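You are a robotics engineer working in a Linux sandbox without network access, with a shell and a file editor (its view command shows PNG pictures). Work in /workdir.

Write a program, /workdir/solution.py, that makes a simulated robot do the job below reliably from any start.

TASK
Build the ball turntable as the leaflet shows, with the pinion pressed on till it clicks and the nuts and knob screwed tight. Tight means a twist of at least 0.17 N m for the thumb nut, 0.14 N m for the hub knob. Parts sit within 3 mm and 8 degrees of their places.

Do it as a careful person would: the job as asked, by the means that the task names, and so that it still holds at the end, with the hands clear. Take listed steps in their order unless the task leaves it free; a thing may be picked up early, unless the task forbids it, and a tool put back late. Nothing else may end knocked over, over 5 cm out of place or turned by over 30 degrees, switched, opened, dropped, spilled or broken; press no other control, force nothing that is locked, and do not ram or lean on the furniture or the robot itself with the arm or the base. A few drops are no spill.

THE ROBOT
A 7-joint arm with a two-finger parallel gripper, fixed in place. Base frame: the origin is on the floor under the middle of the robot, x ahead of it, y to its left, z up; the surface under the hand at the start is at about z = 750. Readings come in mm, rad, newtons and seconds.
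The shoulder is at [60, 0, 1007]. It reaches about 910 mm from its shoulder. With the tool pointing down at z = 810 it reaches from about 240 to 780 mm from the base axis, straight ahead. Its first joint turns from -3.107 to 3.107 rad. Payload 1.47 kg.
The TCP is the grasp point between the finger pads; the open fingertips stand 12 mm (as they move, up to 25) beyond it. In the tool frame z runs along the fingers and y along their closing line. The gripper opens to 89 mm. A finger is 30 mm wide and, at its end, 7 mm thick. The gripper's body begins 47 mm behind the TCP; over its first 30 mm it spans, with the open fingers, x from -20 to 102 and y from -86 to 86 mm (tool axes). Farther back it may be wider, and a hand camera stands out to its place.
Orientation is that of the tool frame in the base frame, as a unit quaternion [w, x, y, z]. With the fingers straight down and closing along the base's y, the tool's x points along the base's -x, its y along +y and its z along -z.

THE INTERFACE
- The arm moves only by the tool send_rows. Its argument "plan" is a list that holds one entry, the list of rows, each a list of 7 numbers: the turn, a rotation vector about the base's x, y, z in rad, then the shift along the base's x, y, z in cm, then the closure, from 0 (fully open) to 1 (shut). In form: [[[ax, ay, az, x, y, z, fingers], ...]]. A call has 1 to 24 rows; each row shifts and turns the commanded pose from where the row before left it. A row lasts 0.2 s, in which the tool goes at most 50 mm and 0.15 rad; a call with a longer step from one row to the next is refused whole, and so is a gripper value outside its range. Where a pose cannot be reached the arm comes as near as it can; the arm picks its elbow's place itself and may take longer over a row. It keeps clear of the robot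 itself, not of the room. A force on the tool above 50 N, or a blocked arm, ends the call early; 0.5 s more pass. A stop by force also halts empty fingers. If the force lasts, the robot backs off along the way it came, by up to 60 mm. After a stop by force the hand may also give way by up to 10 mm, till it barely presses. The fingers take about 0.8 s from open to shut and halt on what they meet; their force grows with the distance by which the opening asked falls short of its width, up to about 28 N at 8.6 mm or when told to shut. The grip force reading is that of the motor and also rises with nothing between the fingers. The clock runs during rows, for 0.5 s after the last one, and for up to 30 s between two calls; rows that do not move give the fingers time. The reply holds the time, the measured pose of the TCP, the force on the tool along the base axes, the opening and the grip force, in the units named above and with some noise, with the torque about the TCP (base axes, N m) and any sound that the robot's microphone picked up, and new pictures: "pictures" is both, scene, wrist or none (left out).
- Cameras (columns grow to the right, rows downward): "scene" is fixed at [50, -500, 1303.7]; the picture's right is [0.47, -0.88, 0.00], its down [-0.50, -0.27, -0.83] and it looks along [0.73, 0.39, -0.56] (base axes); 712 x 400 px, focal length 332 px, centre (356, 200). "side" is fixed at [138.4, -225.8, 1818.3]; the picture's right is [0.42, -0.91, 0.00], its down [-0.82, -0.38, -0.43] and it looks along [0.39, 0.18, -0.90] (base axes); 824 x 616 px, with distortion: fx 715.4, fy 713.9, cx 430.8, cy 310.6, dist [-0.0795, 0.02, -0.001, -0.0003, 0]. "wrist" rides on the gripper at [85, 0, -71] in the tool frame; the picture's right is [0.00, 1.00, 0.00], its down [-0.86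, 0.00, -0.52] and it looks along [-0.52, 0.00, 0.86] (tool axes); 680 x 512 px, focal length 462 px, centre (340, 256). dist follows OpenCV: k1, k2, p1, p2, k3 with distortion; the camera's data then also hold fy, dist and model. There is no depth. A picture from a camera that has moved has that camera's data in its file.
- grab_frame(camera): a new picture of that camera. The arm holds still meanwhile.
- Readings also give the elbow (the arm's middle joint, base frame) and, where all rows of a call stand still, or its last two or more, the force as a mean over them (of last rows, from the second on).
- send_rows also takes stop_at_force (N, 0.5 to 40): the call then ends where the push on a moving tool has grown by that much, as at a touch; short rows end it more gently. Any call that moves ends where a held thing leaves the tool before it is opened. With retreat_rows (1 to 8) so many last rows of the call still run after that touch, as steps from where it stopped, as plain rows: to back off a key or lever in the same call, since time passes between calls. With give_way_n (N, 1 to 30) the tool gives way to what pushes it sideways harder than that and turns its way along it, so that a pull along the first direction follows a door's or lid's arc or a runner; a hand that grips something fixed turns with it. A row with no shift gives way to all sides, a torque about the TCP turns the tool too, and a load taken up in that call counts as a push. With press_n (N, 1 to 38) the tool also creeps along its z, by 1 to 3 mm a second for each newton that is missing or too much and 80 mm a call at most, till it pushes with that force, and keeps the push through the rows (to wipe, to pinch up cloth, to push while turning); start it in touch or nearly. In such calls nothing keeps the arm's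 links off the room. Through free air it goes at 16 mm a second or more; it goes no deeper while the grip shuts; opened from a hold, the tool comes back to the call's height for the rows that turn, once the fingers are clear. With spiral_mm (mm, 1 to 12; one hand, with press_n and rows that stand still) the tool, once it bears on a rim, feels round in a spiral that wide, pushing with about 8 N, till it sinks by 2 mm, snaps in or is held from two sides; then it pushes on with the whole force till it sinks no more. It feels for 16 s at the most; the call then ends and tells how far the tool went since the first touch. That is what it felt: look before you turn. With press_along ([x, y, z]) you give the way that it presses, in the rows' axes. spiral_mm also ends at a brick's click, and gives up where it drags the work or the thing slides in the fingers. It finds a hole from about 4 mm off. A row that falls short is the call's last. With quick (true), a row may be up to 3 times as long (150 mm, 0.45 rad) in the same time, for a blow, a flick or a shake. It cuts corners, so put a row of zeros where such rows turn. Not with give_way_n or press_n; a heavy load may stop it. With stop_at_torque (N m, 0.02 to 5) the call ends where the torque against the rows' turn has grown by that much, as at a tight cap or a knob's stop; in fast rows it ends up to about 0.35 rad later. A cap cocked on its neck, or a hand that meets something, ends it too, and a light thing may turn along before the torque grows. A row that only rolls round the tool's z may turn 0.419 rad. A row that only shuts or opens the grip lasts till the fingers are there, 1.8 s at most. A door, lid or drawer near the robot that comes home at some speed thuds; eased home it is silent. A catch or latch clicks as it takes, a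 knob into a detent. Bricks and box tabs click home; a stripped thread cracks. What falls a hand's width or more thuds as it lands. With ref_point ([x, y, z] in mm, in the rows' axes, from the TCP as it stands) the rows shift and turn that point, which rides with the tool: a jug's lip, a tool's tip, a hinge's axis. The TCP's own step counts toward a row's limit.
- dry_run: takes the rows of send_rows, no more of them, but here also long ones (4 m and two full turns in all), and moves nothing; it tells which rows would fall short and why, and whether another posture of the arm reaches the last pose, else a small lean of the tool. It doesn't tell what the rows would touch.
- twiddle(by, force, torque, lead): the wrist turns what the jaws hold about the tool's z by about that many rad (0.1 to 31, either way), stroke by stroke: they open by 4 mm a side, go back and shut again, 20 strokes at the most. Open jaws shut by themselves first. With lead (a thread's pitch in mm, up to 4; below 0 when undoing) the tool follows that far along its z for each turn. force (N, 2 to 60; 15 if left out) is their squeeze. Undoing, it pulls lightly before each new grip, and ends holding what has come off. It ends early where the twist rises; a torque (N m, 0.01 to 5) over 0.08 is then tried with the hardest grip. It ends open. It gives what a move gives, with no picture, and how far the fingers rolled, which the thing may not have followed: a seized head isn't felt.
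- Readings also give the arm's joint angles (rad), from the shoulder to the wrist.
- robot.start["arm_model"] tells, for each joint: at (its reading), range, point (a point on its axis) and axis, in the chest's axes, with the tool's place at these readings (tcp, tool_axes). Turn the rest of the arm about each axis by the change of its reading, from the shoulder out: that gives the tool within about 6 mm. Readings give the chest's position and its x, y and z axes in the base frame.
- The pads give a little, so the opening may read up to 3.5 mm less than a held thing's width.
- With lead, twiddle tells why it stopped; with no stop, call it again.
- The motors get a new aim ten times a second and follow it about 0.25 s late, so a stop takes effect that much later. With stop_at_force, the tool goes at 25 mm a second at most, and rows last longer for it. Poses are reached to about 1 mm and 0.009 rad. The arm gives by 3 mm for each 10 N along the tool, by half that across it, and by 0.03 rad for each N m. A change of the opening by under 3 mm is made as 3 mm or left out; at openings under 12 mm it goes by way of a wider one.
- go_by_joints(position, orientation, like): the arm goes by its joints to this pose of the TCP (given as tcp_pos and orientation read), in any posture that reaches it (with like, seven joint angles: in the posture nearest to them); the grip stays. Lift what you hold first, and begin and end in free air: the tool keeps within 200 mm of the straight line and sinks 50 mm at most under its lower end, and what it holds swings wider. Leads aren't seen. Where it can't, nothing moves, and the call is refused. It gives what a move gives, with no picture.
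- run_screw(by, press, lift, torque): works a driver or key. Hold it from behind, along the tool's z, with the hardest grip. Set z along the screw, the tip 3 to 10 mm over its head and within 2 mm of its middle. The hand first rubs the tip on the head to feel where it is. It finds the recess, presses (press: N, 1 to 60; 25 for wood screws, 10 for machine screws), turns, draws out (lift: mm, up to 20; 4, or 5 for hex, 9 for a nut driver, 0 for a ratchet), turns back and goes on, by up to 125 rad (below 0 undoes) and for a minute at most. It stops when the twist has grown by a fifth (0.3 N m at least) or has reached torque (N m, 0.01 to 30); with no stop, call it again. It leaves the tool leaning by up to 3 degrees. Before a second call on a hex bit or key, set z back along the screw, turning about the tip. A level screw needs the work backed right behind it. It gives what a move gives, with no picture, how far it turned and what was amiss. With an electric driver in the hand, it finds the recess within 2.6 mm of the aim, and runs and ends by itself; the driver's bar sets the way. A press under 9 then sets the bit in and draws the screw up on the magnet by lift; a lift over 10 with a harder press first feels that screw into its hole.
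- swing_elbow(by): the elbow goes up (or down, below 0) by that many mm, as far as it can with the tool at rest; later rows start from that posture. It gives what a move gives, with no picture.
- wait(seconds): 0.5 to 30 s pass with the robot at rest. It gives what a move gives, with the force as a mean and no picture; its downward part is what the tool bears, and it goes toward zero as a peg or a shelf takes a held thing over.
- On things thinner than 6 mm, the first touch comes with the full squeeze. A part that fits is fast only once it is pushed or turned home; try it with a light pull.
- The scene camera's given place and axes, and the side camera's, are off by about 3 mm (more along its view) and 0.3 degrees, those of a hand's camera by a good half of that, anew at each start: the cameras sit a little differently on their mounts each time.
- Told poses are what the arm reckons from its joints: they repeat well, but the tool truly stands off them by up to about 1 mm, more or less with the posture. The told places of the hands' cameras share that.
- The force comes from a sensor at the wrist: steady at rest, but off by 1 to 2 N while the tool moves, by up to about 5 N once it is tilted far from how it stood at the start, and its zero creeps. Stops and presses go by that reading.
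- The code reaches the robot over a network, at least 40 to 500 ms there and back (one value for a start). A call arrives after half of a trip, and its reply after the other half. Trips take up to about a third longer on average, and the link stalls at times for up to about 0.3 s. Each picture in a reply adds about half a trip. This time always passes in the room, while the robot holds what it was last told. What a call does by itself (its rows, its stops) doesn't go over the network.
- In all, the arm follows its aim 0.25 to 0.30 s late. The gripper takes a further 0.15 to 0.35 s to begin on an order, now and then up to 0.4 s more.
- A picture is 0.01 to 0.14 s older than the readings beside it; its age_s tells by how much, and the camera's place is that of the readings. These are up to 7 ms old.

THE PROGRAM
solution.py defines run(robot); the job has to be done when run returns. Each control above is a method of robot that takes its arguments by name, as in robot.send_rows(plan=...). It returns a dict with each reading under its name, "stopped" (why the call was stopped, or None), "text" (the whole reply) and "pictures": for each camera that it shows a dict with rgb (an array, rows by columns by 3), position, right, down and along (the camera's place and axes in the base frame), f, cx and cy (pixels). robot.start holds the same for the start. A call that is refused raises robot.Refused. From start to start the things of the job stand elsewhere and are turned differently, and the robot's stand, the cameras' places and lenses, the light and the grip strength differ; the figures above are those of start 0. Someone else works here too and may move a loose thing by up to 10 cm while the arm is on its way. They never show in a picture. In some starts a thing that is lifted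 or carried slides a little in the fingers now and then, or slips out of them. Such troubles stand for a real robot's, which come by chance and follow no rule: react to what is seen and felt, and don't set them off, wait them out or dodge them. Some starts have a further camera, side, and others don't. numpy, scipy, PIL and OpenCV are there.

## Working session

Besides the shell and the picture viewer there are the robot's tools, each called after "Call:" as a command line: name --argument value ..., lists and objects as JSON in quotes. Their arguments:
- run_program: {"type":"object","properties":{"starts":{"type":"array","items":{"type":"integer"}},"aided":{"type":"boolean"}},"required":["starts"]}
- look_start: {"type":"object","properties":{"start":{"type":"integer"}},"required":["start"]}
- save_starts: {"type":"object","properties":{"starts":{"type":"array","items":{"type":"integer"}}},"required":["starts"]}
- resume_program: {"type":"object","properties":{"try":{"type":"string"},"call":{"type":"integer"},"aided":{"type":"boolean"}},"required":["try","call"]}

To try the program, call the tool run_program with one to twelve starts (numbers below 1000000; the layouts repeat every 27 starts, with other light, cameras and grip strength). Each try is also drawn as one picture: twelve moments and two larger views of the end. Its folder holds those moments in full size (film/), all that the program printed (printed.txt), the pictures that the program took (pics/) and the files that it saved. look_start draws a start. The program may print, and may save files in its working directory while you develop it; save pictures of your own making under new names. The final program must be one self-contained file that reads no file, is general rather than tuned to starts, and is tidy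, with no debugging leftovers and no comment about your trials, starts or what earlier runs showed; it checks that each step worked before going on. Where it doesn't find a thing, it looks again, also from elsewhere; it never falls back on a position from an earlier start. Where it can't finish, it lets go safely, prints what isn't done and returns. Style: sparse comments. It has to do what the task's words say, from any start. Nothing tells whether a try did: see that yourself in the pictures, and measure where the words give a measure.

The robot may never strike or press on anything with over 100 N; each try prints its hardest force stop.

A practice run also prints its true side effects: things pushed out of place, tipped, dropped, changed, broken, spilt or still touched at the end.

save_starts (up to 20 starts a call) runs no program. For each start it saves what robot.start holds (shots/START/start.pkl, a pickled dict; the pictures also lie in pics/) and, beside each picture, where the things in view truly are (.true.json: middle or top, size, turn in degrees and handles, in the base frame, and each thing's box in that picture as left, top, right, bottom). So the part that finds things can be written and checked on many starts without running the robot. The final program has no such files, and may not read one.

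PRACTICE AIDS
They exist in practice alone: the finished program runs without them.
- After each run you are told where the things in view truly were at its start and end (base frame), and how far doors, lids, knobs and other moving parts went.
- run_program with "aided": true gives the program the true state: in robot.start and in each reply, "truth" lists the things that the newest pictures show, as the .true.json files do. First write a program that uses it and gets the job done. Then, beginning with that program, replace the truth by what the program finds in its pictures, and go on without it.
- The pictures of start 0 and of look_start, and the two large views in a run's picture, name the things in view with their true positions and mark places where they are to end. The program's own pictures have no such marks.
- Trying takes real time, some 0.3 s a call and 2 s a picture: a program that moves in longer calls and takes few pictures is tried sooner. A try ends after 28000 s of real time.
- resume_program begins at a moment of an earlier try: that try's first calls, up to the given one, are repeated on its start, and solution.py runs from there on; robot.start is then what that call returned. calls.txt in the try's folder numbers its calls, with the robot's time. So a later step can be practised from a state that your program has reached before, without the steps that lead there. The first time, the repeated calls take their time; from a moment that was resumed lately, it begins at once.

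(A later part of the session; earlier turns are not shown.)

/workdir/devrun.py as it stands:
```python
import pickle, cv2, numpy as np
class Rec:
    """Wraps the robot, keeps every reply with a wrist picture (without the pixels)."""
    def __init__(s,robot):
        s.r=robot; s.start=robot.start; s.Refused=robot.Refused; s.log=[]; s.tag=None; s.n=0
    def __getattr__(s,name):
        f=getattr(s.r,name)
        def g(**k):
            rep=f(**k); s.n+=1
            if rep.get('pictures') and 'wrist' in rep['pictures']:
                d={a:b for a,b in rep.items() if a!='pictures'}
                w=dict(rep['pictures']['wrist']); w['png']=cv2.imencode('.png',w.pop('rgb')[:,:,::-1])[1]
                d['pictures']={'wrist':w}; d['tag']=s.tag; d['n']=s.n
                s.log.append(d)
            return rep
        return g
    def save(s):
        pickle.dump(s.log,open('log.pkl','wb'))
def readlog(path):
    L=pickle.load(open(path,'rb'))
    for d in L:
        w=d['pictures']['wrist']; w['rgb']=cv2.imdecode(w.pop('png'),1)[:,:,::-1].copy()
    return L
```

```bash
cd /workdir && cat src/i_hand.py devtail.py
```

```text
# -------------------------------------------------------------------- the job

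class Fitter(Bench):
    def __init__(self, robot):
        super().__init__()
        self.arm = Arm(robot)
        self.lens = LENS
        self.held_gap = 0.0
        self.mistaken = []

    # Looking

    def look(self, *goals):
        return View(self.arm.move(*goals, rest=2, pictures="wrist"), self.lens)

    def go(self, goal, gap=None):
        """Goes there over whatever is in the way and takes a picture."""
        arm, step = self.arm, 22 if self.held else 48
        up, *rest = self.route(arm.aim, goal, [arm.gap] + [gap] * (gap is not None))
        rows = arm.rows_to(up, step)
        if gap is not None:
            arm.open_to(gap)
        rows += [row for pose in rest for row in arm.rows_to(pose, step)]
        arm.send(rows + arm.still(2), pictures="wrist")
        self.check_grip()
        if arm.stopped or norm(arm.pose.p - goal.p) > 4 or angle_between(arm.pose, goal) > 0.05:
            raise Trouble("the arm didn't get there")
        return View(arm.reply, self.lens)

    def survey(self):
        arm, ys = self.arm, (420, 210, 0, -210, -400)
        poses = [camera_at(vec(520, 0.65 * y + 60, 1180), (550, y, TABLE)) for y in ys]
        if self.base:
            return [self.go(pose, OPEN) for pose in poses[::1 if arm.aim.p[1] > 0 else -1]]
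        arm.grip(OPEN)
        arm.by_joints(poses[0])
        views = [self.look(pose) for pose in poses]
        self.lens = lens_from_fingers(views)
        for view in views:
            view.calibrate(self.lens)
        return views

    def find_base(self):
        views = self.survey()
        for base in candidates(BASE, views, lambda p: PLATE, most=4)[:3]:
            view = self.look(hand(base.pose.p + 200 * UP, -PI / 2),
                             hand(base.pose.p + (0, 20, 140), -PI / 2))
            pose, _ = scan(BASE.shape, [base.pose], [view], grid(5, 0.7))
            found = fit(BASE.shape, pose, [view], (3, 3, 2, 0.003, 0.003, 0.02))
            if found.support > 0.6:
                base.pose, base.placed = found.pose, True
                self.things, self.seats[0].thing = [base], base
                return self.list_parts(views)
        raise Trouble("the base isn't to be seen")

    def list_parts(self, views, on_base=False):
        """Takes the likeliest things in the views for the parts that are still to go on."""
        placed = [t for t in self.things if t.placed]
        ignored = [self.base.pose(hull) for hull in [LEAFLET, BIN] + [PLATE_BOX] * (not on_base)]
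        found = [t for t in self.things if not t.placed]
        for thing in found:
            thing.merit = min(thing.merit, 0.35)
        for kind in {seat.kind: 0 for seat in self.seats if not seat.thing}:
            for thing in candidates(kind, views, self.floor, placed, ignored):
                thing.merit *= 0.5 ** sum(k is kind and norm(p - thing.middle) < 12
                                          for k, p in self.mistaken)
                found.append(thing)
        self.things = placed
        for thing in sorted(found, key=lambda t: -t.merit):
            if (thing.merit > 0.13 and len(self.loose(thing.kind)) < self.wanted(thing.kind)
                    and not any(overlap(thing, other) for other in self.things[1:])):
                self.things.append(thing)

    def search(self, kind, thorough):
        """Looks for the loose parts again; if need be from nearer and from other sides."""
        self.list_parts(self.survey())
        if thorough or not self.loose(kind):
            views = []
            for k, (y, x) in enumerate(itertools.product((-330, -170, -10, 150, 310), (-170, 80))):
                try:
                    point = self.base.pose((x, y, 0))
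                    views.append(self.go(self.overlook(point, hand(point, k * 2.0), 290), OPEN))
                except Trouble:
                    continue
            self.list_parts(views, on_base=True)

    def hiding(self, thing, view):
        held = [(self.held.kind.shape, view.tool @ self.hold)] if self.held else []
        return hiders(self.others(thing), thing.kind, thing.pose) + held

    def measure(self, thing, views, radius):
        """Brings a loose thing's pose up to date; it must be about where it was seen last."""
        kind, others = thing.kind, self.hiding(thing, views[-1])
        pose, _ = scan(kind.shape, tooth_turns(kind, thing.pose), views[-1:], grid(radius, 0.7),
                       others)
        found = refine(kind, pose, views, others)
        if found.merit < 0.22:
            self.things.remove(thing)
            self.mistaken.append((kind, thing.middle))
            raise Trouble("it isn't where it was seen")
        thing.pose, thing.merit = found.pose, found.merit
        if kind is MOTOR:
            thing.pose, _ = facing(thing.pose, views)
        return found

    def follow(self, thing, view):
        """Fits a thing that hardly moves to a new picture, which has its own small errors."""
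        found = fit(thing.kind.shape, thing.pose, [view], (0.8, 0.8, 0.4, 0.002, 0.002,
                    0.002 if thing is self.base else 0.02), self.hiding(thing, view))
        if found.count > 40 and found.support > 0.4:
            thing.pose = found.pose
        return found

    def measure_hold(self, view):
        """Where the part is in the hand; it may have slid between the fingers."""
        shape, tool = self.held.kind.shape, view.tool
        down = unit(-UP + tool.R[:, 1] * tool.R[2, 1])
        slid, _ = scan(shape, [tool @ self.hold], [view], np.arange(-6, 14, 0.4)[:, None] * down)
        prior = tool.inv() @ slid if norm(tool(self.hold.p) - slid.p) > 1.5 else self.hold
        found = fit(shape, prior, [view], (1, 0.3, 0.6, 0.005, 0.02, 0.05), in_hand=True)
        if found.support > 0.35:
            self.hold = found.pose
        return found

    # Handling

    def check_grip(self):
        if self.held and ("left the tool" in self.arm.stopped or self.arm.gap < self.held_gap - 1.5):
            self.things.remove(self.held)
            self.held = None
            raise Trouble("it slipped out of the fingers")

    def pick(self, thing, seat):
        arm, kind = self.arm, thing.kind
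        views = [self.go(self.overlook(thing.middle, arm.aim), OPEN)]
        for radius in (12, 4, 4, 4):
            self.measure(thing, views[:1] + views[1:][-1:], radius)
            plan = self.plan_grasp(thing, seat, arm.aim)
            if not plan:
                raise Trouble("there is no way to take it")
            thing.pose, tool, opening = plan
            depth = fingertip(opening) - tool.inv()(thing.pose(kind.cloud))[:, 2].min()
            ready = backed(tool, depth + 12)
            if norm(ready.p - arm.aim.p) < 10 and angle_between(ready, arm.aim) < 0.2:
                break
            views.append(self.go(ready, opening))
        thing.shunned.append(tool)
        arm.open_to(opening)
        arm.move(ready, backed(tool, 10), tool, step=10, stop_at_force=6)
        if arm.stopped:
            arm.move(ready, step=10)
            raise Trouble("the hand met something")
        arm.grip(kind.shut)
        if not max(kind.shut + 1, kind.width - 4) < arm.gap < kind.width + 4:
            arm.grip(opening)
            arm.move(ready, step=10)
            raise Trouble("the fingers missed it")
        planned, reached = tool.inv() @ thing.pose, arm.pose.inv() @ thing.pose
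        self.held, self.held_gap = thing, arm.gap
        self.hold = Pose((reached.p[0], planned.p[1], reached.p[2]), planned.R)
        view = self.look(raised(arm.aim, 12), raised(arm.aim, 25))
        self.check_grip()
        self.measure_hold(view)

    def line_up(self, seat):
        """Brings the part just over its seat; gives the tool's pose at the seat and the drop."""
        _, spin, drop = self.placing(seat, self.hold, self.cloud(seat.target().p))
        if not spin:
            raise Trouble("there is no room for the hand")
        view = self.go(raised(seat.target() @ spin, seat.entry + 10) @ self.hold.inv())
        self.measure_hold(view)
        if seat.on.kind:
            self.follow(seat.on.thing, view)
        tool = seat.target() @ spin @ self.hold.inv()
        self.arm.settle(raised(tool, seat.entry + 2.5))
        self.check_grip()
        return tool, drop

    def height_over(self, seat):
        view = self.look()
        self.check_grip()
        self.measure_hold(view)
        return (view.tool(self.hold.p) - seat.target().p)[2]

    def let_go(self):
        thing, self.held = self.held, None
        thing.pose = self.arm.pose @ self.hold
        self.arm.grip(thing.kind.width + 9)

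    def back_off(self):
        self.arm.move(backed(self.arm.aim, 12), step=4)
        return self.look(within_reach(backed(self.arm.aim, 28)))

    def slide_on(self, seat):
        arm = self.arm
        for _ in range(3):
            tool, drop = self.line_up(seat)
            z = tool.p[2] + drop
            if (arm.lower(max(tool.p[2] + seat.entry - 7, z - 1), 2.5, 4) and arm.pose.p[2] > z + 1.5
                    and self.height_over(seat) > drop + 1.5):
                arm.press(8, 6, spiral_mm=3)
            self.check_grip()
            if arm.pose.p[2] > z + 1:
                arm.lower(z - (drop == 0), 5, 7)
            if self.height_over(seat) < max(drop + 1.5, seat.entry - 8):
                return self.let_go()
            arm.move(raised(arm.aim, tool.p[2] + seat.entry + 6 - arm.aim.p[2]), step=5)
        raise Trouble("it doesn't go on")

    def lay_on(self, seat):
        tool, drop = self.line_up(seat)
        self.arm.lower(tool.p[2] + drop - 1, 1.5, 3)
        self.check_grip()
        self.let_go()

    def screw_on(self, seat):
        arm, thing = self.arm, self.held
        tool, _ = self.line_up(seat)
        if not arm.lower(tool.p[2] - 1, 1, 4) or self.height_over(seat) > seat.entry + 2.5:
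            raise Trouble("it doesn't meet its thread")
        self.held, thing.pose = None, arm.pose @ self.hold
        for angle in (6, 31, 31, 31):
            arm.twiddle(by=angle, lead=seat.pitch, force=20, torque=0.25)
            if "torque asked for" in arm.stopped:
                return
            found = self.at_seat(thing, seat, [self.look()])
            if found.merit < 0.22 or norm((found.pose.p - seat.target().p)[:2]) > 3:
                break
        self.back_off()
        arm.unwind()
        self.things.remove(thing)
        raise Trouble("it doesn't get tight")

    def press_home(self, thing):
        """Pushes on the part's top with shut fingers till it clicks."""
        arm, over = self.arm, thing.pose.p + UP * (thing.kind.height + fingertip(0) + 6)
        cloud = self.cloud(over, without=thing)
        tool = min((hand(over, yaw) for yaw in np.arange(12) * PI / 6), key=lambda tool: (
            posture_cost(tool) + room_cost(clearance(raised(tool, -8), hand_boxes(0), cloud))))
        for force in (22, 30, 38):
            if "snap" in arm.heard:
                return True
            self.go(raised(tool, 10), 0)
            arm.settle(tool, 0.8)
            if arm.lower(over[2] - 11, 1, 4):
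                arm.press(force, 12)
            arm.move(raised(tool, 10), step=5)
        return "snap" in arm.heard

    def put_down(self):
        self.lay_on(self.spare_seat(self.held.kind, self.arm.aim.p))
        self.back_off()

    # Checking

    def at_seat(self, thing, seat, views):
        """The thing as the views show it at its seat, or hung up above it."""
        kind, target = thing.kind, seat.target()
        others = hiders(self.others(thing), kind, target)
        poses = tooth_turns(kind, upright(target.p, thing.pose.yaw))
        if kind.repeats in (2, 3, 4):
            poses = [upright(target.p, thing.pose.yaw + a) for a in np.arange(-4, 5) * 0.03]
        shifts = np.vstack([grid(1, 1) + z * UP for z in np.arange(-1, seat.entry + 6)])
        pose, _ = scan(kind.shape, poses, views, shifts, others)
        return refine(kind, pose, views, others)

    def confirm(self, thing, seat, views):
        found, target = self.at_seat(thing, seat, views), seat.target()
        if found.merit < 0.2:
            self.things.remove(thing)
            raise Trouble("it isn't on its seat")
        thing.pose, miss = found.pose, found.pose.p - target.p
        if thing.kind is MOTOR:
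            thing.pose, _ = facing(thing.pose, views)
        turned = wrap(thing.pose.yaw - target.yaw, 2 * PI / seat.turns) if seat.turns < 24 else 0
        tilt = thing.pose.tilt * (thing.kind is not BALL)
        if norm(miss[:2]) > 2.5 or abs(miss[2]) > 2.4 or tilt > 0.09 or abs(turned) > 0.09:
            raise Trouble("it doesn't sit right")

    def fit_part(self, seat):
        arm, kind = self.arm, seat.kind
        thing = min(self.loose(kind), key=lambda t: len(t.shunned) - t.merit)
        self.pick(thing, seat)
        arm.heard = ""
        (self.screw_on if seat.pitch else self.lay_on if kind is BALL else self.slide_on)(seat)
        views = [self.back_off()]
        arm.unwind()
        views.append(self.go(self.overlook(seat.target()(kind.middle), arm.aim), OPEN))
        self.confirm(thing, seat, views)
        if kind is PINION and not self.press_home(thing):
            raise Trouble("it doesn't click")
        thing.placed, seat.thing = True, thing

    def complete(self, seat):
        searches = 0
        for _ in range(10):
            try:
                if seat.kind is BASE:
                    return self.find_base()
                if len(self.loose(seat.kind)) < self.wanted(seat.kind):
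                    self.search(seat.kind, thorough=searches > 1)
                    searches += 1
                if not self.loose(seat.kind):
                    raise Trouble("it is nowhere to be seen")
                return self.fit_part(seat)
            except Trouble as trouble:
                why = trouble
                print(f"{seat.kind.name}: {why}")
                self.free_hand()
        raise Trouble(f"{seat.kind.name}: {why}")

    def free_hand(self):
        if self.held:
            try:
                self.put_down()
            except Trouble:
                if self.held:
                    self.arm.lower(TABLE, 5, 4)
                    self.let_go()
                    self.back_off()


def run(robot):
    fitter = Fitter(robot)
    try:
        for seat in fitter.seats:
            fitter.complete(seat)
        print("The turntable is built.")
    except (Trouble, robot.Refused) as why:
        fitter.free_hand()
        left = ", ".join(seat.kind.name for seat in fitter.seats if not seat.thing)
        print(f"Stopped at {why}. Not done: {left}.")
    fitter.arm.move(within_reach(raised(fitter.arm.aim, max(1030 - fitter.arm.aim.p[2], 0))))


# ======== DEV TAIL ========
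import sys,pickle,time,traceback
np.set_printoptions(suppress=True,linewidth=200,precision=1)
def log(*a): open('log.txt','a').write(' '.join(str(x) for x in a)+'\n')
def P(po): return f'{po.p} t{np.degrees(rotvec(leaning(po.R[:,2]*np.sign(po.R[2,2]+1e-9))))[:2]} y{np.degrees(po.yaw if po.R[2,2]>0 else Pose(R=po.R@DOWN).yaw):.1f}'+(' INV' if po.R[2,2]<-.1 else '')
class Rec:
    def __init__(s,robot): s.r=robot; s.start=robot.start; s.Refused=robot.Refused; s.n=0; s.log=[]
    def __getattr__(s,name):
        f=getattr(s.r,name)
        def g(**k):
            s.n+=1; rep=f(**k); s.last=rep
            o=' '.join(f'{a[:7]}={b}' for a,b in k.items() if a not in('plan','position','orientation','like','press_along','pictures'))
            ex=' '.join(f'{a}={rep[a]}' for a in ('heard','fingers rolled','the tool went since the first touch') if a in rep)
            st=str(rep['stopped'] or '').replace('the force on the tool changed by as much as was asked','force').split('; the commanded')[0].replace('stopped in ','')
            log(f"  #{s.n}",name.replace('send_rows',''),len(k['plan'][0]) if 'plan' in k else '',o,'pic' if 'pictures' in k else '',f"t={rep['time']:.0f}",np.array(rep['tcp_pos']),'F',np.array(rep['ft_force']),'gap',rep['finger_gap'],'STOP '+st[:170] if st else '',ex)
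            if rep.get('pictures') and 'wrist' in rep['pictures']:
                d={a:b for a,b in rep.items() if a!='pictures'}
                w=dict(rep['pictures']['wrist']); w['png']=cv2.imencode('.png',w.pop('rgb')[:,:,::-1])[1]
                d['pictures']={'wrist':w}; d['n']=s.n; s.log.append(d)
            return rep
        return g
CALLS=[]
def pk(t): return (t.kind.name,t.pose.p,t.pose.R,t.placed,t.merit)
def state(b,what): CALLS.append(dict(n=b.arm.robot.n,what=what,lens=(b.lens.p,b.lens.R),things=[pk(t) for t in b.things],held=b.things.index(b.held) if b.held else None,hold=(b.hold.p,b.hold.R) if b.held else None))
def wrapm(name,after=None,before=None):
    f=getattr(Fitter,name)
    def g(s,*a,**k):
        if before: before(s,*a,**k)
        t0=time.process_time()
        try: r=f(s,*a,**k)
        except Trouble as e:
            if not getattr(e,'seen',0): e.seen=1; log('TROUBLE in',name,e); state(s,'trouble '+name)
            raise
        if after: after(s,r,*a,**k)
        state(s,name); return r
    setattr(Fitter,name,g)
_refine=refine; LAST=[None]
def refine(*a):
    LAST[0]=_refine(*a); return LAST[0]
_facing=facing
def facing(m,v):
    r=_facing(m,v); log(f'    facing {np.degrees(r[0].yaw):.0f} margin {r[1]:.2f}'); return r
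wrapm('measure',lambda s,r,t,*a:log('    meas',t.kind.name,P(t.pose),f'm {r.merit:.2f}'))
wrapm('follow',lambda s,r,t,*a:log('    follow',t.kind.name,P(r.pose),f'sup {r.support:.2f} n {r.count}'))
wrapm('measure_hold',lambda s,r,v:log('    hold',r.pose.p,f'sup {r.support:.2f} n {r.count}','world',P(v.tool@r.pose)))
wrapm('at_seat',lambda s,r,t,seat,v:log('    at_seat',t.kind.name,r.pose.p-seat.target().p,P(r.pose),f'm {r.merit:.2f}'))
wrapm('list_parts',lambda s,r,*a,**k:log('LIST','; '.join(f"{t.kind.name[-6:]} {t.middle.round().astype(int)} t{np.degrees(t.pose.tilt):.0f} m{t.merit:.2f}" for t in s.things if not t.placed)))
wrapm('line_up',lambda s,r,seat:log('    lined up, miss',(s.arm.pose.p-r[0].p),'drop',r[1],'tool',P(r[0])))
wrapm('height_over',lambda s,r,seat:log(f'    height {r:.1f}'))
wrapm('plan_grasp',lambda s,r,*a:log('    plan',P(r[1]),r[2]) if r else log('    NO PLAN'))
wrapm('complete',lambda s,r,seat:log('DONE',seat.kind.name,f't={s.arm.reply["time"]:.0f} cpu={time.process_time():.0f}'),lambda s,seat:log('==',seat.kind.name))
for nm in ('pick','go','slide_on','screw_on','lay_on','confirm','fit_part','check_grip'): wrapm(nm)
_run=run
def run(robot):
    robot=Rec(robot)
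    try: _run(robot)
    except Exception: log(traceback.format_exc()); print('CRASH',traceback.format_exc()[-600:])
    pickle.dump(robot.log,open('log.pkl','wb')); pickle.dump(CALLS,open('states.pkl','wb'))
```

```bash
cd /workdir && cat det_dev.py && cat dv.py && cat ed.py && ls runs | tail -30 && cat build.sh
```

```text
import sys,time; sys.path.insert(0,'/workdir')
from devx import *
from devrun import readlog
for s in map(int,sys.argv[1:]):
    l=readlog(f'runs/007_start{s}/log.pkl')
    vs=[dv.mkview(d) for d in l[:5]]; lens=lens_from_fingers(vs)
    for v in vs: v.calibrate(lens)
    T=l[0]['truth']; t0=time.time()
    C=candidates(BASE,vs,lambda p:PLATE)
    b=[t for t in T if t['name']=='bridge plate'][0]['centre']; B=vec(b[0]+42,b[1]-169,768)
    print('==',s,'base',C[0].pose.p-B,f'{np.degrees(C[0].pose.yaw):.1f}',[round(float(c.merit),2) for c in C[:4]],f'{time.time()-t0:.0f}s')
    base=C[0]
    def floor(p):
        xy=base.pose.inv()(p)[:2]; return MAT if np.all((xy>MAT_CORNERS[0])&(xy<MAT_CORNERS[1])) else TABLE
    for k in list(KINDS.values())[1:]:
        t0=time.time(); C=candidates(k,vs,floor,[base],[base.pose(LEAFLET),base.pose(BIN),base.pose(PLATE_BOX)])
        out=[]
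        for c in C[:{TUBE:5,NUT:3,STAND:4,BALL:4}.get(k,2)]:
            near=min(T,key=lambda t:norm(vec(*t['centre'])-c.middle)); d=c.middle-near['centre']
            ok=KN[near['name']] is k and norm(d)<10
            out.append(f"{c.merit:.2f}"+(f"*{norm(d[:2]):.0f},{d[2]:.0f},t{np.degrees(c.pose.tilt):.0f}/{near['tilt']}" if ok else f"({near['name'][-6:] if norm(d)<25 else base.pose.inv()(c.middle)[:2].round().astype(int)}{'L' if c.pose.tilt>1 else ''})"))
        print(k.name[-6:],*out,end=" | ")
    print()
import cv2,json,numpy as np
from montage import mont
def load(path):
    d=json.load(open(path.replace('.png','.json')))
    d['rgb']=cv2.imread(path)[:,:,::-1].copy()
    return d
def Rc(d):
    M=np.array([d['right'],d['down'],d['along']],float); u,_,v=np.linalg.svd(M); return u@v
def proj(d,P):
    q=(np.asarray(P,float)-d['position'])@Rc(d).T
    return np.stack([d['cx']+d['f']*q[...,0]/q[...,2],d['cy']+d['f']*q[...,1]/q[...,2]],-1)
def ray(d,uv):
    r=np.array([(uv[0]-d['cx'])/d['f'],(uv[1]-d['cy'])/d['f'],1])@Rc(d); return r/np.linalg.norm(r)
def onz(d,uv,z):
    r=ray(d,uv); p=np.array(d['position']); return p+r*(z-p[2])/r[2]
def tri(obs):
    A=np.zeros((3,3));b=np.zeros(3)
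    for d,uv in obs:
        r=ray(d,uv);M=np.eye(3)-np.outer(r,r);A+=M;b+=M@np.array(d['position'])
    P=np.linalg.solve(A,b)
    return P.round(2),[np.round(proj(d,P)-uv,1).tolist() for d,uv in obs]
def rect(d,c,z,half,res,grid=10):
    n=int(2*half/res); g=(np.arange(n)-(n-1)/2)*res
    Y,X=np.meshgrid(c[1]+g,c[0]+g)
    uv=proj(d,np.stack([X,Y,np.full_like(X,z)],-1)).astype(np.float32)
    im=cv2.remap(d['rgb'][:,:,::-1],uv[...,0],uv[...,1],cv2.INTER_CUBIC)
    if grid:
        for k in np.arange(-(half//grid)*grid,half,grid):
            i=int(round(k/res+(n-1)/2))
            if 0<=i<n:
                im[i,::6]=(255,0,255); im[::6,i]=(255,0,255)
    return im
def crop(d,uv,h,s):
    im=cv2.getRectSubPix(d['rgb'][:,:,::-1].copy(),(2*h+1,2*h+1),(float(uv[0]),float(uv[1])))
    return cv2.resize(im,None,fx=s,fy=s,interpolation=cv2.INTER_CUBIC)
import sol
def rep(path,gap=88.8):
    d=load(path); d={k:(np.array(v) if isinstance(v,list) else v) for k,v in d.items()}
    return d
def given_mount(start):
    import pickle
    d=pickle.load(open(f'/workdir/shots/{start}/start.pkl','rb'))
    w=d['pictures']['wrist']; R=Rc(w).T@sol.LENS_AXES.T
    return (w['position']-np.array(d['tcp_pos']))@R
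def view(path,mount,lens=None,gap=88.8):
    d=rep(path); R=Rc(d).T@sol.LENS_AXES.T
    v=sol.View({'pictures':{'wrist':d},'tcp_pos':d['position']-R@mount,'finger_gap':gap},lens or sol.Pose(mount,sol.LENS_AXES))
    v.raw=d['rgb']; return v
def overlay(v,items,s=2,box=None,others=()):
    im=cv2.resize(np.clip(getattr(v,'raw',v.rgb),0,255).astype(np.uint8)[:,:,::-1],None,fx=s,fy=s,interpolation=cv2.INTER_CUBIC)
    alluv=[]
    for sh,po in items:
        P,T=v.visible(sh,po,others); uv=v.project(po(P)); alluv.append(uv)
        for u in uv:
            cv2.circle(im,(int((u[0]+.5)*s*16-8),int((u[1]+.5)*s*16-8)),12,(255,0,255),-1,cv2.LINE_AA,4)
    if box is not None:
        uv=np.vstack(alluv)
        if len(uv)==0: return im[:10,:10]
        lo=np.maximum((uv.min(0)-box)*s,0).astype(int); hi=((uv.max(0)+box)*s).astype(int)
        im=im[lo[1]:hi[1],lo[0]:hi[0]]
    return im
from devrun import readlog
import glob
def logs(pat):
    return {int(p.split('_start')[1].split('/')[0]):readlog(p) for p in sorted(glob.glob(f'/workdir/runs/{pat}/log.pkl')+glob.glob(f'/workdir/runs/{pat}/*/log.pkl'))}
def mkview(d,lens=None):
    v=sol.View(d,lens or sol.Pose([85,0,-71],sol.LENS_AXES)); v.raw=d['pictures']['wrist']['rgb']; v.d=d; return v
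def ortho(v,z,x0,x1,y0,y1,res):
    X,Y=np.meshgrid(np.arange(x0,x1,res),np.arange(y0,y1,res),indexing='ij')
    uv=v.project(np.stack([X,Y,X*0+z],-1)); return sol.sample(v.rgb,uv),v.shows(uv)
def sub(path,a,b,cnt=1):
    path='/workdir/src/'+path
    s=open(path).read(); assert a in s,(path,a); open(path,'w').write(s.replace(a,b,cnt))
def cut(path,a,b,new):
    path='/workdir/src/'+path
    s=open(path).read(); i=s.index(a); j=s.index(b,i) if b else len(s); open(path,'w').write(s[:i]+new+s[j:])
003_start8
004_start0
005_start0
005_start27
006_start1
007_start0
007_start12
007_start17
007_start2
007_start20
007_start21
007_start24
007_start26
007_start3
007_start5
007_start8
007_start9
008_start0
009_start0
010_start0
011_start0
012_start0
013_start0
013_start27
013_start54
cat /workdir/src/*.py > /workdir/sol.py
```

Call:
run_program --starts '[1,4]'

```text
start 1: the program ran to its end; ended at 1073 s after 313 calls; force stops 0; side effects: none; picture: runs/014_start1/film.png
truly, at the start (base frame, mm): pancake stepper middle [443.0, 189.0, 772.0], turned 13.0 degrees; double gear middle [639.0, 204.0, 765.0], turned -89.0 degrees; ball bearing middle [568.0, 115.0, 767.0], turned -90.0 degrees; big gear middle [658.0, 58.0, 774.0], turned -90.0 degrees; spacer tube middle [685.0, 180.0, 779.0], turned -90.0 degrees; spacer tube middle [685.0, 134.0, 779.0], turned -90.0 degrees; bridge plate middle [538.0, 55.0, 767.0], turned 0.0 degrees; round platter middle [640.0, -312.0, 766.0], turned -90.0 degrees; ball stand middle [704.0, -468.0, 771.0], turned 73.0 degrees; practice ball middle [470.0, -293.0, 776.0], turned 56.0 degrees; ball stand middle [627.0, -432.0, 771.0], turned -90.0 degrees; practice ball middle [415.0, -423.0, 770.0],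 turned -165.0 degrees; ball stand middle [559.0, -432.0, 771.0], turned -90.0 degrees; practice ball middle [487.0, -438.0, 776.0], turned -15.0 degrees; thumb nut middle [682.0, -70.0, 762.0], turned -90.0 degrees; thumb nut middle [682.0, -125.0, 762.0], turned -90.0 degrees
truly, at the end (base frame, mm): pancake stepper middle [581.0, -76.0, 786.0], turned -90.0 degrees; double gear middle [580.0, -114.0, 804.0], turned 30.0 degrees; ball bearing middle [580.0, -160.0, 799.0], turned -120.0 degrees; big gear middle [581.0, -160.0, 821.0], turned -120.0 degrees; spacer tube middle [622.0, -114.0, 791.0], turned -112.0 degrees; spacer tube middle [538.0, -114.0, 791.0], turned -162.0 degrees; bridge plate middle [581.0, -113.0, 816.0], turned 0.0 degrees; round platter middle [580.0, -160.0, 850.0], turned 30.0 degrees; ball stand middle [627.0, -160.0, 861.0], turned 118.0 degrees; practice ball middle [558.0, -120.0, 894.0], turned 160.0 degrees; ball stand middle [558.0, -120.0, 861.0], turned -30.0 degrees; practice ball middle [627.0, -160.0, 894.0], turned -165.0 degrees; ball stand middle [558.0, -199.0, 861.0], turned 0.0 degrees; practice ball middle [558.0, -199.0, 894.0], turned 32.0 degrees; thumb nut middle [538.0, -114.0, 825.0], turned -37.0 degrees; thumb nut middle [622.0, -113.0, 825.0], turned 98.0 degrees
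The turntable is built.

start 4: the program ran to its end; ended at 1125 s after 315 calls; force stops 0; side effects: none; picture: runs/014_start4/film.png
truly, at the start (base frame, mm): pancake stepper middle [500.0, 332.0, 773.0], turned 67.0 degrees; double gear middle [596.0, 402.0, 765.0], turned 149.0 degrees; ball bearing middle [618.0, 315.0, 767.0], turned -90.0 degrees; big gear middle [718.0, 233.0, 774.0], turned -75.0 degrees; spacer tube middle [735.0, 380.0, 779.0], turned -90.0 degrees; spacer tube middle [735.0, 334.0, 779.0], turned -90.0 degrees; bridge plate middle [588.0, 255.0, 767.0], turned 0.0 degrees; round platter middle [674.0, -108.0, 766.0], turned -104.0 degrees; ball stand middle [745.0, -232.0, 771.0], turned -90.0 degrees; practice ball middle [516.0, -32.0, 776.0], turned 42.0 degrees; ball stand middle [677.0, -232.0, 771.0], turned -90.0 degrees; practice ball middle [447.0, -119.0, 770.0], turned -73.0 degrees; ball stand middle [609.0, -232.0, 771.0], turned -90.0 degrees; practice ball middle [539.0, -261.0, 776.0], turned -105.0 degrees; thumb nut middle [732.0, 130.0, 762.0], turned -90.0 degrees; thumb nut middle [732.0, 75.0, 762.0], turned -90.0 degrees
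truly, at the end (base frame, mm): pancake stepper middle [629.0, 125.0, 786.0], turned -90.0 degrees; double gear middle [630.0, 87.0, 804.0], turned 116.0 degrees; ball bearing middle [630.0, 40.0, 799.0], turned -120.0 degrees; big gear middle [630.0, 40.0, 821.0], turned -105.0 degrees; spacer tube middle [588.0, 87.0, 791.0], turned -156.0 degrees; spacer tube middle [672.0, 86.0, 791.0], turned 6.0 degrees; bridge plate middle [630.0, 87.0, 816.0], turned 0.0 degrees; round platter middle [630.0, 40.0, 850.0], turned -90.0 degrees; ball stand middle [677.0, 40.0, 861.0], turned -102.0 degrees; practice ball middle [607.0, 81.0, 894.0], turned -94.0 degrees; ball stand middle [607.0, 1.0, 861.0], turned -45.0 degrees; practice ball middle [677.0, 40.0, 894.0], turned -89.0 degrees; ball stand middle [607.0, 81.0, 861.0], turned 15.0 degrees; practice ball middle [607.0, 1.0, 894.0], turned -44.0 degrees; thumb nut middle [672.0, 87.0, 825.0], turned -35.0 degrees; thumb nut middle [588.0, 87.0, 825.0], turned -126.0 degrees
thumb nut: it isn't where it was seen
The turntable is built.
```

View /workdir/runs/014_start1/film.png

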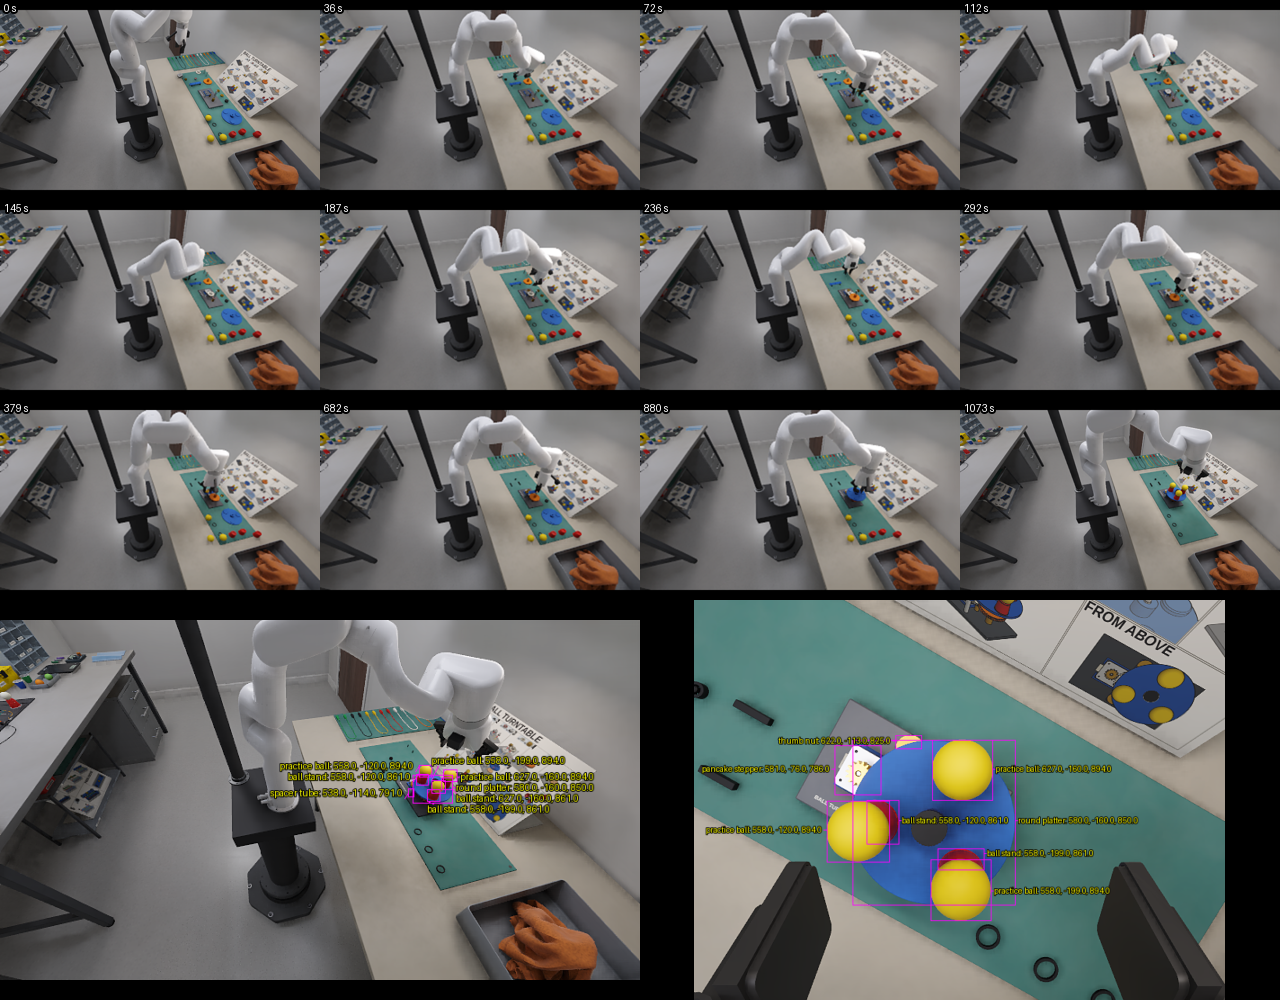

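```bash
cd /workdir && cut -c1-230 runs/014_start1/log.txt | head -190
```

```text
== base
  #1  2   t=1 [ 409.   188.9 1026.2] F [-0.1 -0.1  0. ] gap 88.9  
  #2 go_by_joints    t=3 [ 528.1  318.2 1070.5] F [-0.4 -0.8  1.9] gap 88.9  
  #3  3  pic t=4 [ 528.   318.2 1070.5] F [-0.3 -0.3  1.9] gap 88.9  
  #4  6  pic t=6 [ 528.1  163.1 1074.8] F [0.  0.  1.2] gap 88.9  
  #5  6  pic t=8 [ 527.8    9.6 1081.3] F [-0.1 -0.2  1. ] gap 88.9  
  #6  6  pic t=10 [ 527.  -142.2 1091.2] F [ 0.3 -0.4  0.5] gap 88.9  
  #7  5  pic t=12 [ 526.6 -276.9 1100.6] F [0.4 0.3 0.5] gap 88.9  
  #8  9  pic t=19 [580.6 -94.2 908.1] F [0.1 0.  0.2] gap 88.9  
LIST earing [568 115 768] t0 m0.85; mb nut [683 -71 762] t0 m0.81; mb nut [ 683 -126  762] t0 m0.80; bridge [538  55 768] t0 m0.78; ball [ 471 -293  777] t0 m0.76; ball [ 487 -438  778] t0 m0.74; pinion [482 132 762] t0 m0.69; bal
DONE base t=19 cpu=19
== bearing
  #9  9  pic t=36 [567.9  64.3 836.4] F [-0.1 -0.6  1.6] gap 88.9  
    meas bearing [568.2 114.9 763.9] t[-0.  0.] y0.0 m 0.80
    plan [568.2 114.9 792.1] t[-0.  0.] y-90.0 INV 39.8
  #10  8  pic t=40 [567.9 114.4 807.4] F [0.4 0.1 0.1] gap 39.2  
    meas bearing [568.2 114.9 763.8] t[ 0. -0.] y0.1 m 0.79
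    plan [568.2 114.9 792.1] t[ 0. -0.] y-89.9 INV 39.8
  #11  3 stop_at=6  t=44 [568.4 114.3 792.1] F [ 0.7 -0.3  0.1] gap 39.2  
  #12  2   t=45 [568.4 114.3 792.2] F [ 0.6 -0.3  0.3] gap 22.0  
  #13  4  pic t=47 [568.2 114.5 817.4] F [ 0.5  0.1 -0.3] gap 22.0  
    hold [ 0.2  0.1 28.5] sup 0.94 n 138 world [568.3 114.6 788.9] t[-0.3 -0.1] y-0.1
  #14  21  pic t=52 [ 579.9 -160.5  905.3] F [ 0.8  0.2 -0.2] gap 22.0  
    hold [ 0.1  0.1 28.6] sup 0.93 n 139 world [ 580.1 -160.4  876.7] t[-0.2  0.1] y-30.0
    follow base [ 580.4 -113.8  768. ] t[-0.1 -0.1] y-0.0 sup 0.94 n 593
  #15  1   t=53 [ 580.  -160.5  898. ] F [ 0.3 -0.1  0.1] gap 22.0  
    lined up, miss [-0.2 -0.1 73.4] drop 4 tool [ 580.2 -160.4  824.6] t[ 0.3 -0.1] y-120.0 INV
  #16  4 stop_at=4  t=54 [ 580.1 -160.8  888.2] F [-0.4 -0.4  0.1] gap 22.0 STOP row 4: force 
  #17  2  pic t=56 [ 580.1 -160.7  888.3] F [-0.1 -0.2  0.2] gap 22.0  
    hold [-0.   0.1 28.7] sup 0.91 n 139 world [ 580.2 -160.7  859.6] t[-0.4  0.2] y-30.0
    height 63.6
  #18  6 press_n=8 spiral_=3  t=67 [ 578.8 -160.9  823.7] F [0.7 0.4 0.1] gap 22.0 STOP row 6: it sank and bears again, or is held from two sides the tool went since the first touch=[-1.4, -0.1, -0.4]
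  #19  2  pic t=68 [ 578.9 -160.9  823.7] F [0.6 0.3 0. ] gap 22.0  
    hold [-0.3  0.1 28.5] sup 0.75 n 138 world [ 579.7 -161.   795.2] t[-1.2 -0.9] y-29.9
    height -0.8
  #20  2   t=70 [ 578.9 -160.9  823.7] F [1.  0.4 0.1] gap 31.0  
  #21  3   t=71 [ 578.4 -160.9  835.4] F [0.5 0.1 0.1] gap 31.0  
  #22  3  pic t=72 [ 577.8 -161.   863.3] F [ 0.6 -0.2  0.1] gap 31.0  
  #23  8  pic t=75 [ 555.5 -203.6  867.4] F [0.1 0.8 1.1] gap 88.9  
    at_seat bearing [-0.5  0.1 -0.4] [ 579.8 -160.1  795.6] t[-0.  0.] y-29.9 m 0.75
DONE bearing t=75 cpu=24
== motor
  #24  13  pic t=78 [421.2 145.8 840. ] F [-0.1  0.3  1. ] gap 88.9  
    facing 103 margin 0.31
    meas motor [449.1 189.7 754.1] t[-0.5 -9.5] y102.8 m 0.67
    plan [437.8 188.9 793.2] t[  2.1 -20.7] y-166.9 INV 59.9
  #25  13  pic t=82 [428.  187.1 820.8] F [0.1 1.1 0.8] gap 60.1  
    facing 103 margin 0.27
    meas motor [449.  189.8 754.3] t[-0.4 -9.6] y102.8 m 0.68
    plan [437.6 189.  793.4] t[  2.1 -20.8] y-166.9 INV 59.9
  #26  5 stop_at=6  t=84 [438.3 189.3 792.9] F [-0.2  1.   0.4] gap 60.1  
  #27  2   t=87 [438.4 189.2 793. ] F [0.  0.7 0.5] gap 42.1  
  #28  4  pic t=88 [438.3 188.1 818.6] F [-0.4  1.  -1.6] gap 42.1  
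    hold [-3.5  0.  39.8] sup 0.89 n 176 world [449.3 188.6 780.2] t[ -0.4 -10.4] y103.1
  #29  24  pic t=94 [580.7 -75.3 825.7] F [ 0.9 -0.2 -1.9] gap 42.1  
    hold [-3.3 -0.  39.8] sup 0.90 n 176 world [580.5 -79.4 786. ] t[-0.3  0.2] y-0.1
    follow base [ 580.2 -113.2  768.1] t[-0.1 -0. ] y-0.0 sup 0.89 n 368
  #30  1   t=95 [581.  -74.6 818.1] F [ 1.   0.  -1.8] gap 42.1  
  #31  2   t=96 [580.9 -75.1 818.4] F [ 1.   0.1 -1.5] gap 42.1  
  #32  2   t=97 [580.1 -75.  818.8] F [ 0.6  0.1 -1.9] gap 42.1  
    lined up, miss [-0.2 -0.2 10.9] drop 0 tool [580.3 -74.8 807.9] t[-10.4   0.1] y89.9 INV
  #33  4 stop_at=4  t=98 [580.2 -74.4 808.6] F [ 0.4 -0.1 -1.9] gap 42.1  
  #34  2  pic t=99 [580.3 -74.4 809. ] F [ 0.4 -0.1 -1.8] gap 42.1  
    hold [-3.3 -0.  39.7] sup 0.89 n 176 world [580.2 -78.2 769.3] t[0.1 0.1] y-0.1
    height 1.2
  #35  2   t=101 [580.3 -74.4 809. ] F [0.8 0.4 0. ] gap 51.5  
  #36  4   t=102 [580.9 -72.7 821.3] F [ 0.3 -0.1 -0.7] gap 51.5  
  #37  3  pic t=104 [580.9 -67.3 848.6] F [ 0.9 -0.1 -0.4] gap 51.5  
  #38  7  pic t=106 [580.9 -28.8 854.3] F [ 0.5  0.4 -0.3] gap 88.6  
    at_seat motor [0.1 0.5 0.4] [580.3 -78.2 768.6] t[-0.1  0. ] y-0.2 m 0.73
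    facing -0 margin 0.30
DONE motor t=106 cpu=26
== double gear
  #39  10  pic t=109 [614.6 246.6 833.3] F [0.7 0.9 0. ] gap 88.6  
    meas double gear [638.9 204.2 756.7] t[ 0. -0.] y0.5 m 0.72
    plan [638.9 204.1 789.7] t[ 0. -0.] y135.5 INV 38
  #40  10  pic t=112 [639.5 202.8 811.5] F [0.9 0.1 0.4] gap 38.2  
    meas double gear [638.9 204.1 756.1] t[-0.  0.] y0.5 m 0.68
    plan [639.  204.1 789.1] t[-0.  0.] y135.5 INV 38
  #41  4 stop_at=6  t=114 [639.9 203.4 788.6] F [ 0.6 -0.1  0.6] gap 38.2  
  #42  2   t=116 [639.9 203.4 788.9] F [ 0.6 -0.2  0.7] gap 19.4  
  #43  4  pic t=117 [639.6 203.5 814.1] F [ 0.8 -0.7 -0.3] gap 19.4  
    hold [-1.   0.  32.4] sup 0.61 n 109 world [638.8 204.2 781.7] t[-0.2  0. ] y0.4
  #44  21  pic t=122 [ 581.3 -112.8  862. ] F [ 0.4 -0.1 -0.1] gap 19.4  
    hold [-0.8  0.  32.2] sup 0.68 n 110 world [ 581.1 -113.8  829.8] t[-0.1 -0.1] y119.9
    follow base [ 580.5 -113.6  768. ] t[-0.1 -0.1] y-0.1 sup 0.93 n 357
  #45  1   t=123 [ 581.4 -113.3  853.8] F [ 0.6 -0.1 -0.1] gap 19.4  
  #46  2   t=124 [ 581.6 -112.9  854. ] F [ 0.9 -0.6 -0.2] gap 19.4  
  #47  2   t=125 [ 580.6 -112.8  853.9] F [ 1.2  0.  -0.2] gap 19.4  
    lined up, miss [-0.1 -0.2 26.3] drop 0 tool [ 580.7 -112.6  827.6] t[-0.3  0.1] y-105.0 INV
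  #48  4 stop_at=4  t=126 [ 580.4 -112.6  844.9] F [1.2 1.5 0.3] gap 19.4  
  #49  4 stop_at=7  t=128 [ 580.4 -112.8  828. ] F [0.4 2.6 2.1] gap 19.4  
  #50  2  pic t=129 [ 580.4 -112.8  828. ] F [0.6 2.4 2.2] gap 19.4  
    hold [-0.9  0.  32.3] sup 0.69 n 109 world [ 580.2 -113.9  795.7] t[-0.  -0.1] y120.0
    height 0.4
  #51  2   t=130 [ 580.4 -113.3  826.5] F [0.5 0.2 0.4] gap 28.8  
  #52  4   t=132 [ 580.7 -113.   838.5] F [0.7 0.1 0. ] gap 28.8  
  #53  3  pic t=133 [ 581.2 -113.   866.6] F [ 0.2  0.2 -0.2] gap 28.8  
  #54  11  pic t=136 [ 556.1 -158.3  871.5] F [0.2 0.2 0.8] gap 88.6  
    at_seat double gear [-0.1 -0.4 -0.1] [ 580.3 -114.1  795.3] t[-0. -0.] y120.0 m 0.64
DONE double gear t=136 cpu=27
== pinion
  #55  11  pic t=139 [457.   87.1 829.3] F [0.4 0.3 0.9] gap 88.6  
    meas pinion [481.  131.7 754.2] t[0. 0.] y3.1 m 0.66
    plan [484.2 137.9 782.7] t[0. 0.] y-116.9 INV 38
  #56  8  pic t=143 [484.7 137.5 804.8] F [0.9 0.2 0.2] gap 38.5  
    meas pinion [481.  131.7 753.9] t[ 0. -0.] y3.1 m 0.75
    plan [484.2 137.9 784.8] t[ 0. -0.] y-116.9 INV 38
  #57  3 stop_at=6  t=145 [484.9 137.1 784.4] F [ 0.4 -0.2  0. ] gap 38.5  
  #58  2   t=147 [484.8 137.1 784.3] F [ 0.4 -0.1  0. ] gap 20.2  
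  #59  4  pic t=148 [484.4 136.9 809.3] F [ 0.4 -0.3 -0.2] gap 20.2  
    hold [-6.6  0.  30.4] sup 0.97 n 59 world [481.5 130.9 778.9] t[ 0.1 -0.3] y2.6
  #60  17  pic t=152 [580.1 -72.3 845.2] F [ 0.6  0.  -0.2] gap 20.2  
    hold [-6.6  0.  30.4] sup 1.00 n 59 world [580.3 -79.1 814.8] t[-0.2 -0.3] y29.6
    follow motor [580.4 -78.4 768.6] t[-0.1  0. ] y-0.1 sup 0.82 n 119
  #61  1   t=154 [580.3 -72.  838.1] F [1.2 0.5 0.1] gap 20.2  
    lined up, miss [-0.  -0.3 14.1] drop 0 tool [580.3 -71.7 824. ] t[-0.2 -0. ] y-89.5 INV
  #62  4 stop_at=4  t=155 [580.9 -72.6 828.4] F [ 0.9 -0.6 -0.1] gap 20.2  
  #63  2 stop_at=7  t=156 [580.8 -72.9 823.4] F [ 0.4 -0.8  1.3] gap 20.2  
  #64  2  pic t=157 [580.8 -72.9 823.4] F [ 0.7 -0.3  1.4] gap 20.2  
    hold [-6.6  0.  30.4] sup 1.00 n 59 world [581.  -79.8 793. ] t[-0.3 -0.2] y30.0
    height -0.6
  #65  2   t=158 [580.9 -72.5 822.4] F [0.5 0.  0.2] gap 28.8  
  #66  4   t=160 [580.7 -72.1 834.6] F [ 0.9  0.  -0.3] gap 28.8  
  #67  3  pic t=161 [580.3 -72.  862.4] F [0.4 0.2 0. ] gap 28.8  
  #68  19  pic t=166 [531.1 -80.  867.7] F [0.2 1.2 0.6] gap 88.9  
    at_seat pinion [ 0.5 -0.7 -0.4] [580.9 -79.1 793.2] t[-0. -0.] y29.9 m 0.58
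  #69  24   t=172 [577.3 -80.3 867.9] F [ 0.7  0.3 -0.1] gap 0.0  
  #70  6  pic t=173 [582.7 -79.7 847.3] F [ 0.5 -0.1  0.1] gap 0.0  
  #71  1   t=174 [581.4 -79.1 838. ] F [ 0.6 -0.1 -0.4] gap 0.0  
  #72  11 stop_at=4  t=177 [581.3 -79.1 831.7] F [0.8 0.1 0.5] gap 0.0 STOP row 10: force 
  #73  12 press_n=22  t=180 [582.  -79.3 830.6] F [-9.8  1.4 20.1] gap 0.0  heard=snap
  #74  4   t=181 [580.6 -79.2 837. ] F [0.6 0.2 0. ] gap 0.0  
DONE pinion t=181 cpu=30
== big gear
  #75  24   t=187 [630.5 -23.6 857.5] F [ 0.4 -0.4  0.4] gap 88.9  
  #76  16  pic t=191 [659.6   7.2 842.4] F [ 0.4 -0.4  0.8] gap 88.9  
    meas big gear [658.5  57.7 756. ] t[-0.1 -0.1] y-0.0 m 0.75
    plan [658.4  57.8 800.5] t[-0.1 -0.1] y-90.0 INV 37.8
  #77  8  pic t=194 [658.1  57.8 830.3] F [0.9 0.  0. ] gap 38.2  
    meas big gear [658.6  57.7 756.4] t[-0.1 -0.1] y-0.0 m 0.73
    plan [658.5  57.8 800.9] t[-0.1 -0.1] y-90.0 INV 37.8
  #78  5 stop_at=6  t=197 [658.3  57.6 801.4] F [ 1.  -0.1  0. ] gap 38.2  
  #79  2   t=198 [658.1  57.5 801.1] F [ 0.7 -0.2  0.2] gap 20.2  
  #80  4  pic t=200 [658.   58.3 826.3] F [ 0.7  0.2 -0.4] gap 20.2  
    hold [ 0.3 -0.  44.9] sup 0.98 n 178 world [658.2  58.4 781.4] t[-0.  -0.2] y0.1
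  #81  20  pic t=205 [ 580.1 -159.8  921.5] F [ 0.8 -0.3 -0.7] gap 20.2  
    hold [ 0.3 -0.  44.9] sup 0.97 n 178 world [ 580.2 -159.9  876.6] t[-0.2  0. ] y-29.9
    follow base [ 580.7 -113.7  768. ] t[-0.1 -0.1] y-0.0 sup 0.94 n 247
  #82  1   t=206 [ 580.4 -159.8  914. ] F [ 0.9  0.2 -0.4] gap 20.2  
  #83  2   t=207 [ 580.7 -159.7  914.1] F [ 0.8  0.5 -1. ] gap 20.2  
  #84  2   t=208 [ 579.8 -160.5  914.3] F [0.9 0.1 0. ] gap 20.2  
  #85  2   t=209 [ 580.1 -160.1  914.1] F [ 0.9 -0.3 -0.5] gap 20.2  
    lined up, miss [-0.4  0.2 66.2] drop 0 tool [ 580.5 -160.3  847.9] t[-0.2 -0. ] y-120.2 INV
  #86  4 stop_at=4  t=210 [ 580.3 -159.9  904.6] F [ 0.8  0.1 -0.3] gap 20.2  
  #87  12 stop_at=7  t=213 [ 580.5 -160.2  848. ] F [-0.3  0.2  3. ] gap 20.2  
  #88  2  pic t=214 [ 580.5 -160.2  848. ] F [-0.1  0.   2.8] gap 20.2  
    hold [ 0.3 -0.  44.9] sup 0.88 n 178 world [ 580.6 -160.3  803.1] t[-0.1 -0. ] y-29.9
    height 0.1
  #89  2   t=216 [ 580.6 -160.4  847.2] F [ 0.5 -0.2  0.3] gap 28.8  
  #90  4   t=218 [ 580.3 -160.4  859.3] F [ 0.7 -0.1 -0.2] gap 28.8  
  #91  3  pic t=219 [ 580.4 -160.1  886.8] F [ 0.9 -0.2  0.2] gap 28.8  
  #92  8  pic t=221 [ 555.1 -203.   889. ] F [0.  0.5 1.3] gap 88.9  
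    at_seat big gear [ 0.1 -0.1  0.1] [ 580.8 -160.3  803. ] t[-0.1 -0. ] y-30.0 m 0.65
DONE big gear t=221 cpu=33
== spacer tube
  #93  11  pic t=224 [659.   90.9 846.8] F [-0.1  0.6  1.4] gap 88.9  
    meas spacer tube [685.7 134.2 755.9] t[ 0.7 -0.7] y-0.0 m 0.80
    plan [683.2 126.8 814.2] t[ 0.7 -0.7] y-105.0 INV 29.8
  #94  10  pic t=230 [682.5 127.3 839.1] F [ 0.4  0.3 -0.2] gap 30.2  
    meas spacer tube [685.8 134.4 756.1] t[ 0.8 -0.7] y0.8 m 0.67
    plan [683.4 126.7 814.4] t[ 0.8 -0.7] y-104.2 INV 29.8
  #95  4 stop_at=6  t=236 [682.8 128.  814.2] F [ 0.9  0.3 -0.2] gap 30.2  
  #96  2   t=237 [682.9 128.1 814.2] F [1.3 0.5 0.1] gap 11.5  
  #97  4  pic t=239 [683.  128.1 839. ] F [ 0.9  0.  -0.2] gap 11.5  
    hold [ 6.   0.1 58.2] sup 0.85 n 71 world [685.3 134.4 780.9] t[ 0.4 -0.6] y0.6
  #98  20  pic t=244 [ 532.4 -113.   892. ] F [ 0.9  0.3 -0.2] gap 11.5  
    hold [ 6.1  0.2 58. ] sup 1.00 n 72 world [ 538.5 -113.4  834. ] t[-0.5  0.4] y-74.7
    follow base [ 580.4 -113.8  768. ] t[-0.1 -0.1] y-0.0 sup 0.96 n 234
  #99  1   t=245 [ 531.4 -112.9  884.4] F [ 1.   0.4 -0.2] gap 11.5  
  #100  2   t=246 [ 531.7 -113.1  884.4] F [ 1.1 -0.1  0.2] gap 11.5  
  #101  2   t=247 [ 531.7 -114.2  884.7] F [ 0.6 -0.1 -0.1] gap 11.5  
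  #102  2   t=248 [ 531.9 -114.2  884.8] F [ 0.7 -0.1  0.3] gap 11.5  
    lined up, miss [ 0.  -0.4 58.8] drop 0 tool [ 531.9 -113.8  826. ] t[ 0.2 -0.4] y179.8 INV
  #103  4 stop_at=4  t=249 [ 531.8 -113.2  874.3] F [ 1.2 -0.2  0. ] gap 11.5  
  #104  10 stop_at=7  t=252 [ 532.1 -114.   826.1] F [0.5 0.3 3.7] gap 11.2  
  #105  2  pic t=253 [ 532.1 -114.   826.1] F [0.5 0.3 3.7] gap 11.2  
    hold [ 6.1  0.1 57.9] sup 0.68 n 65 world [ 538.5 -113.9  768.2] t[0.  0.2] y-75.2
    height 0.2
  #106  2   t=254 [ 531.7 -113.9  824.7] F [0.6 0.1 0.1] gap 20.5  
```

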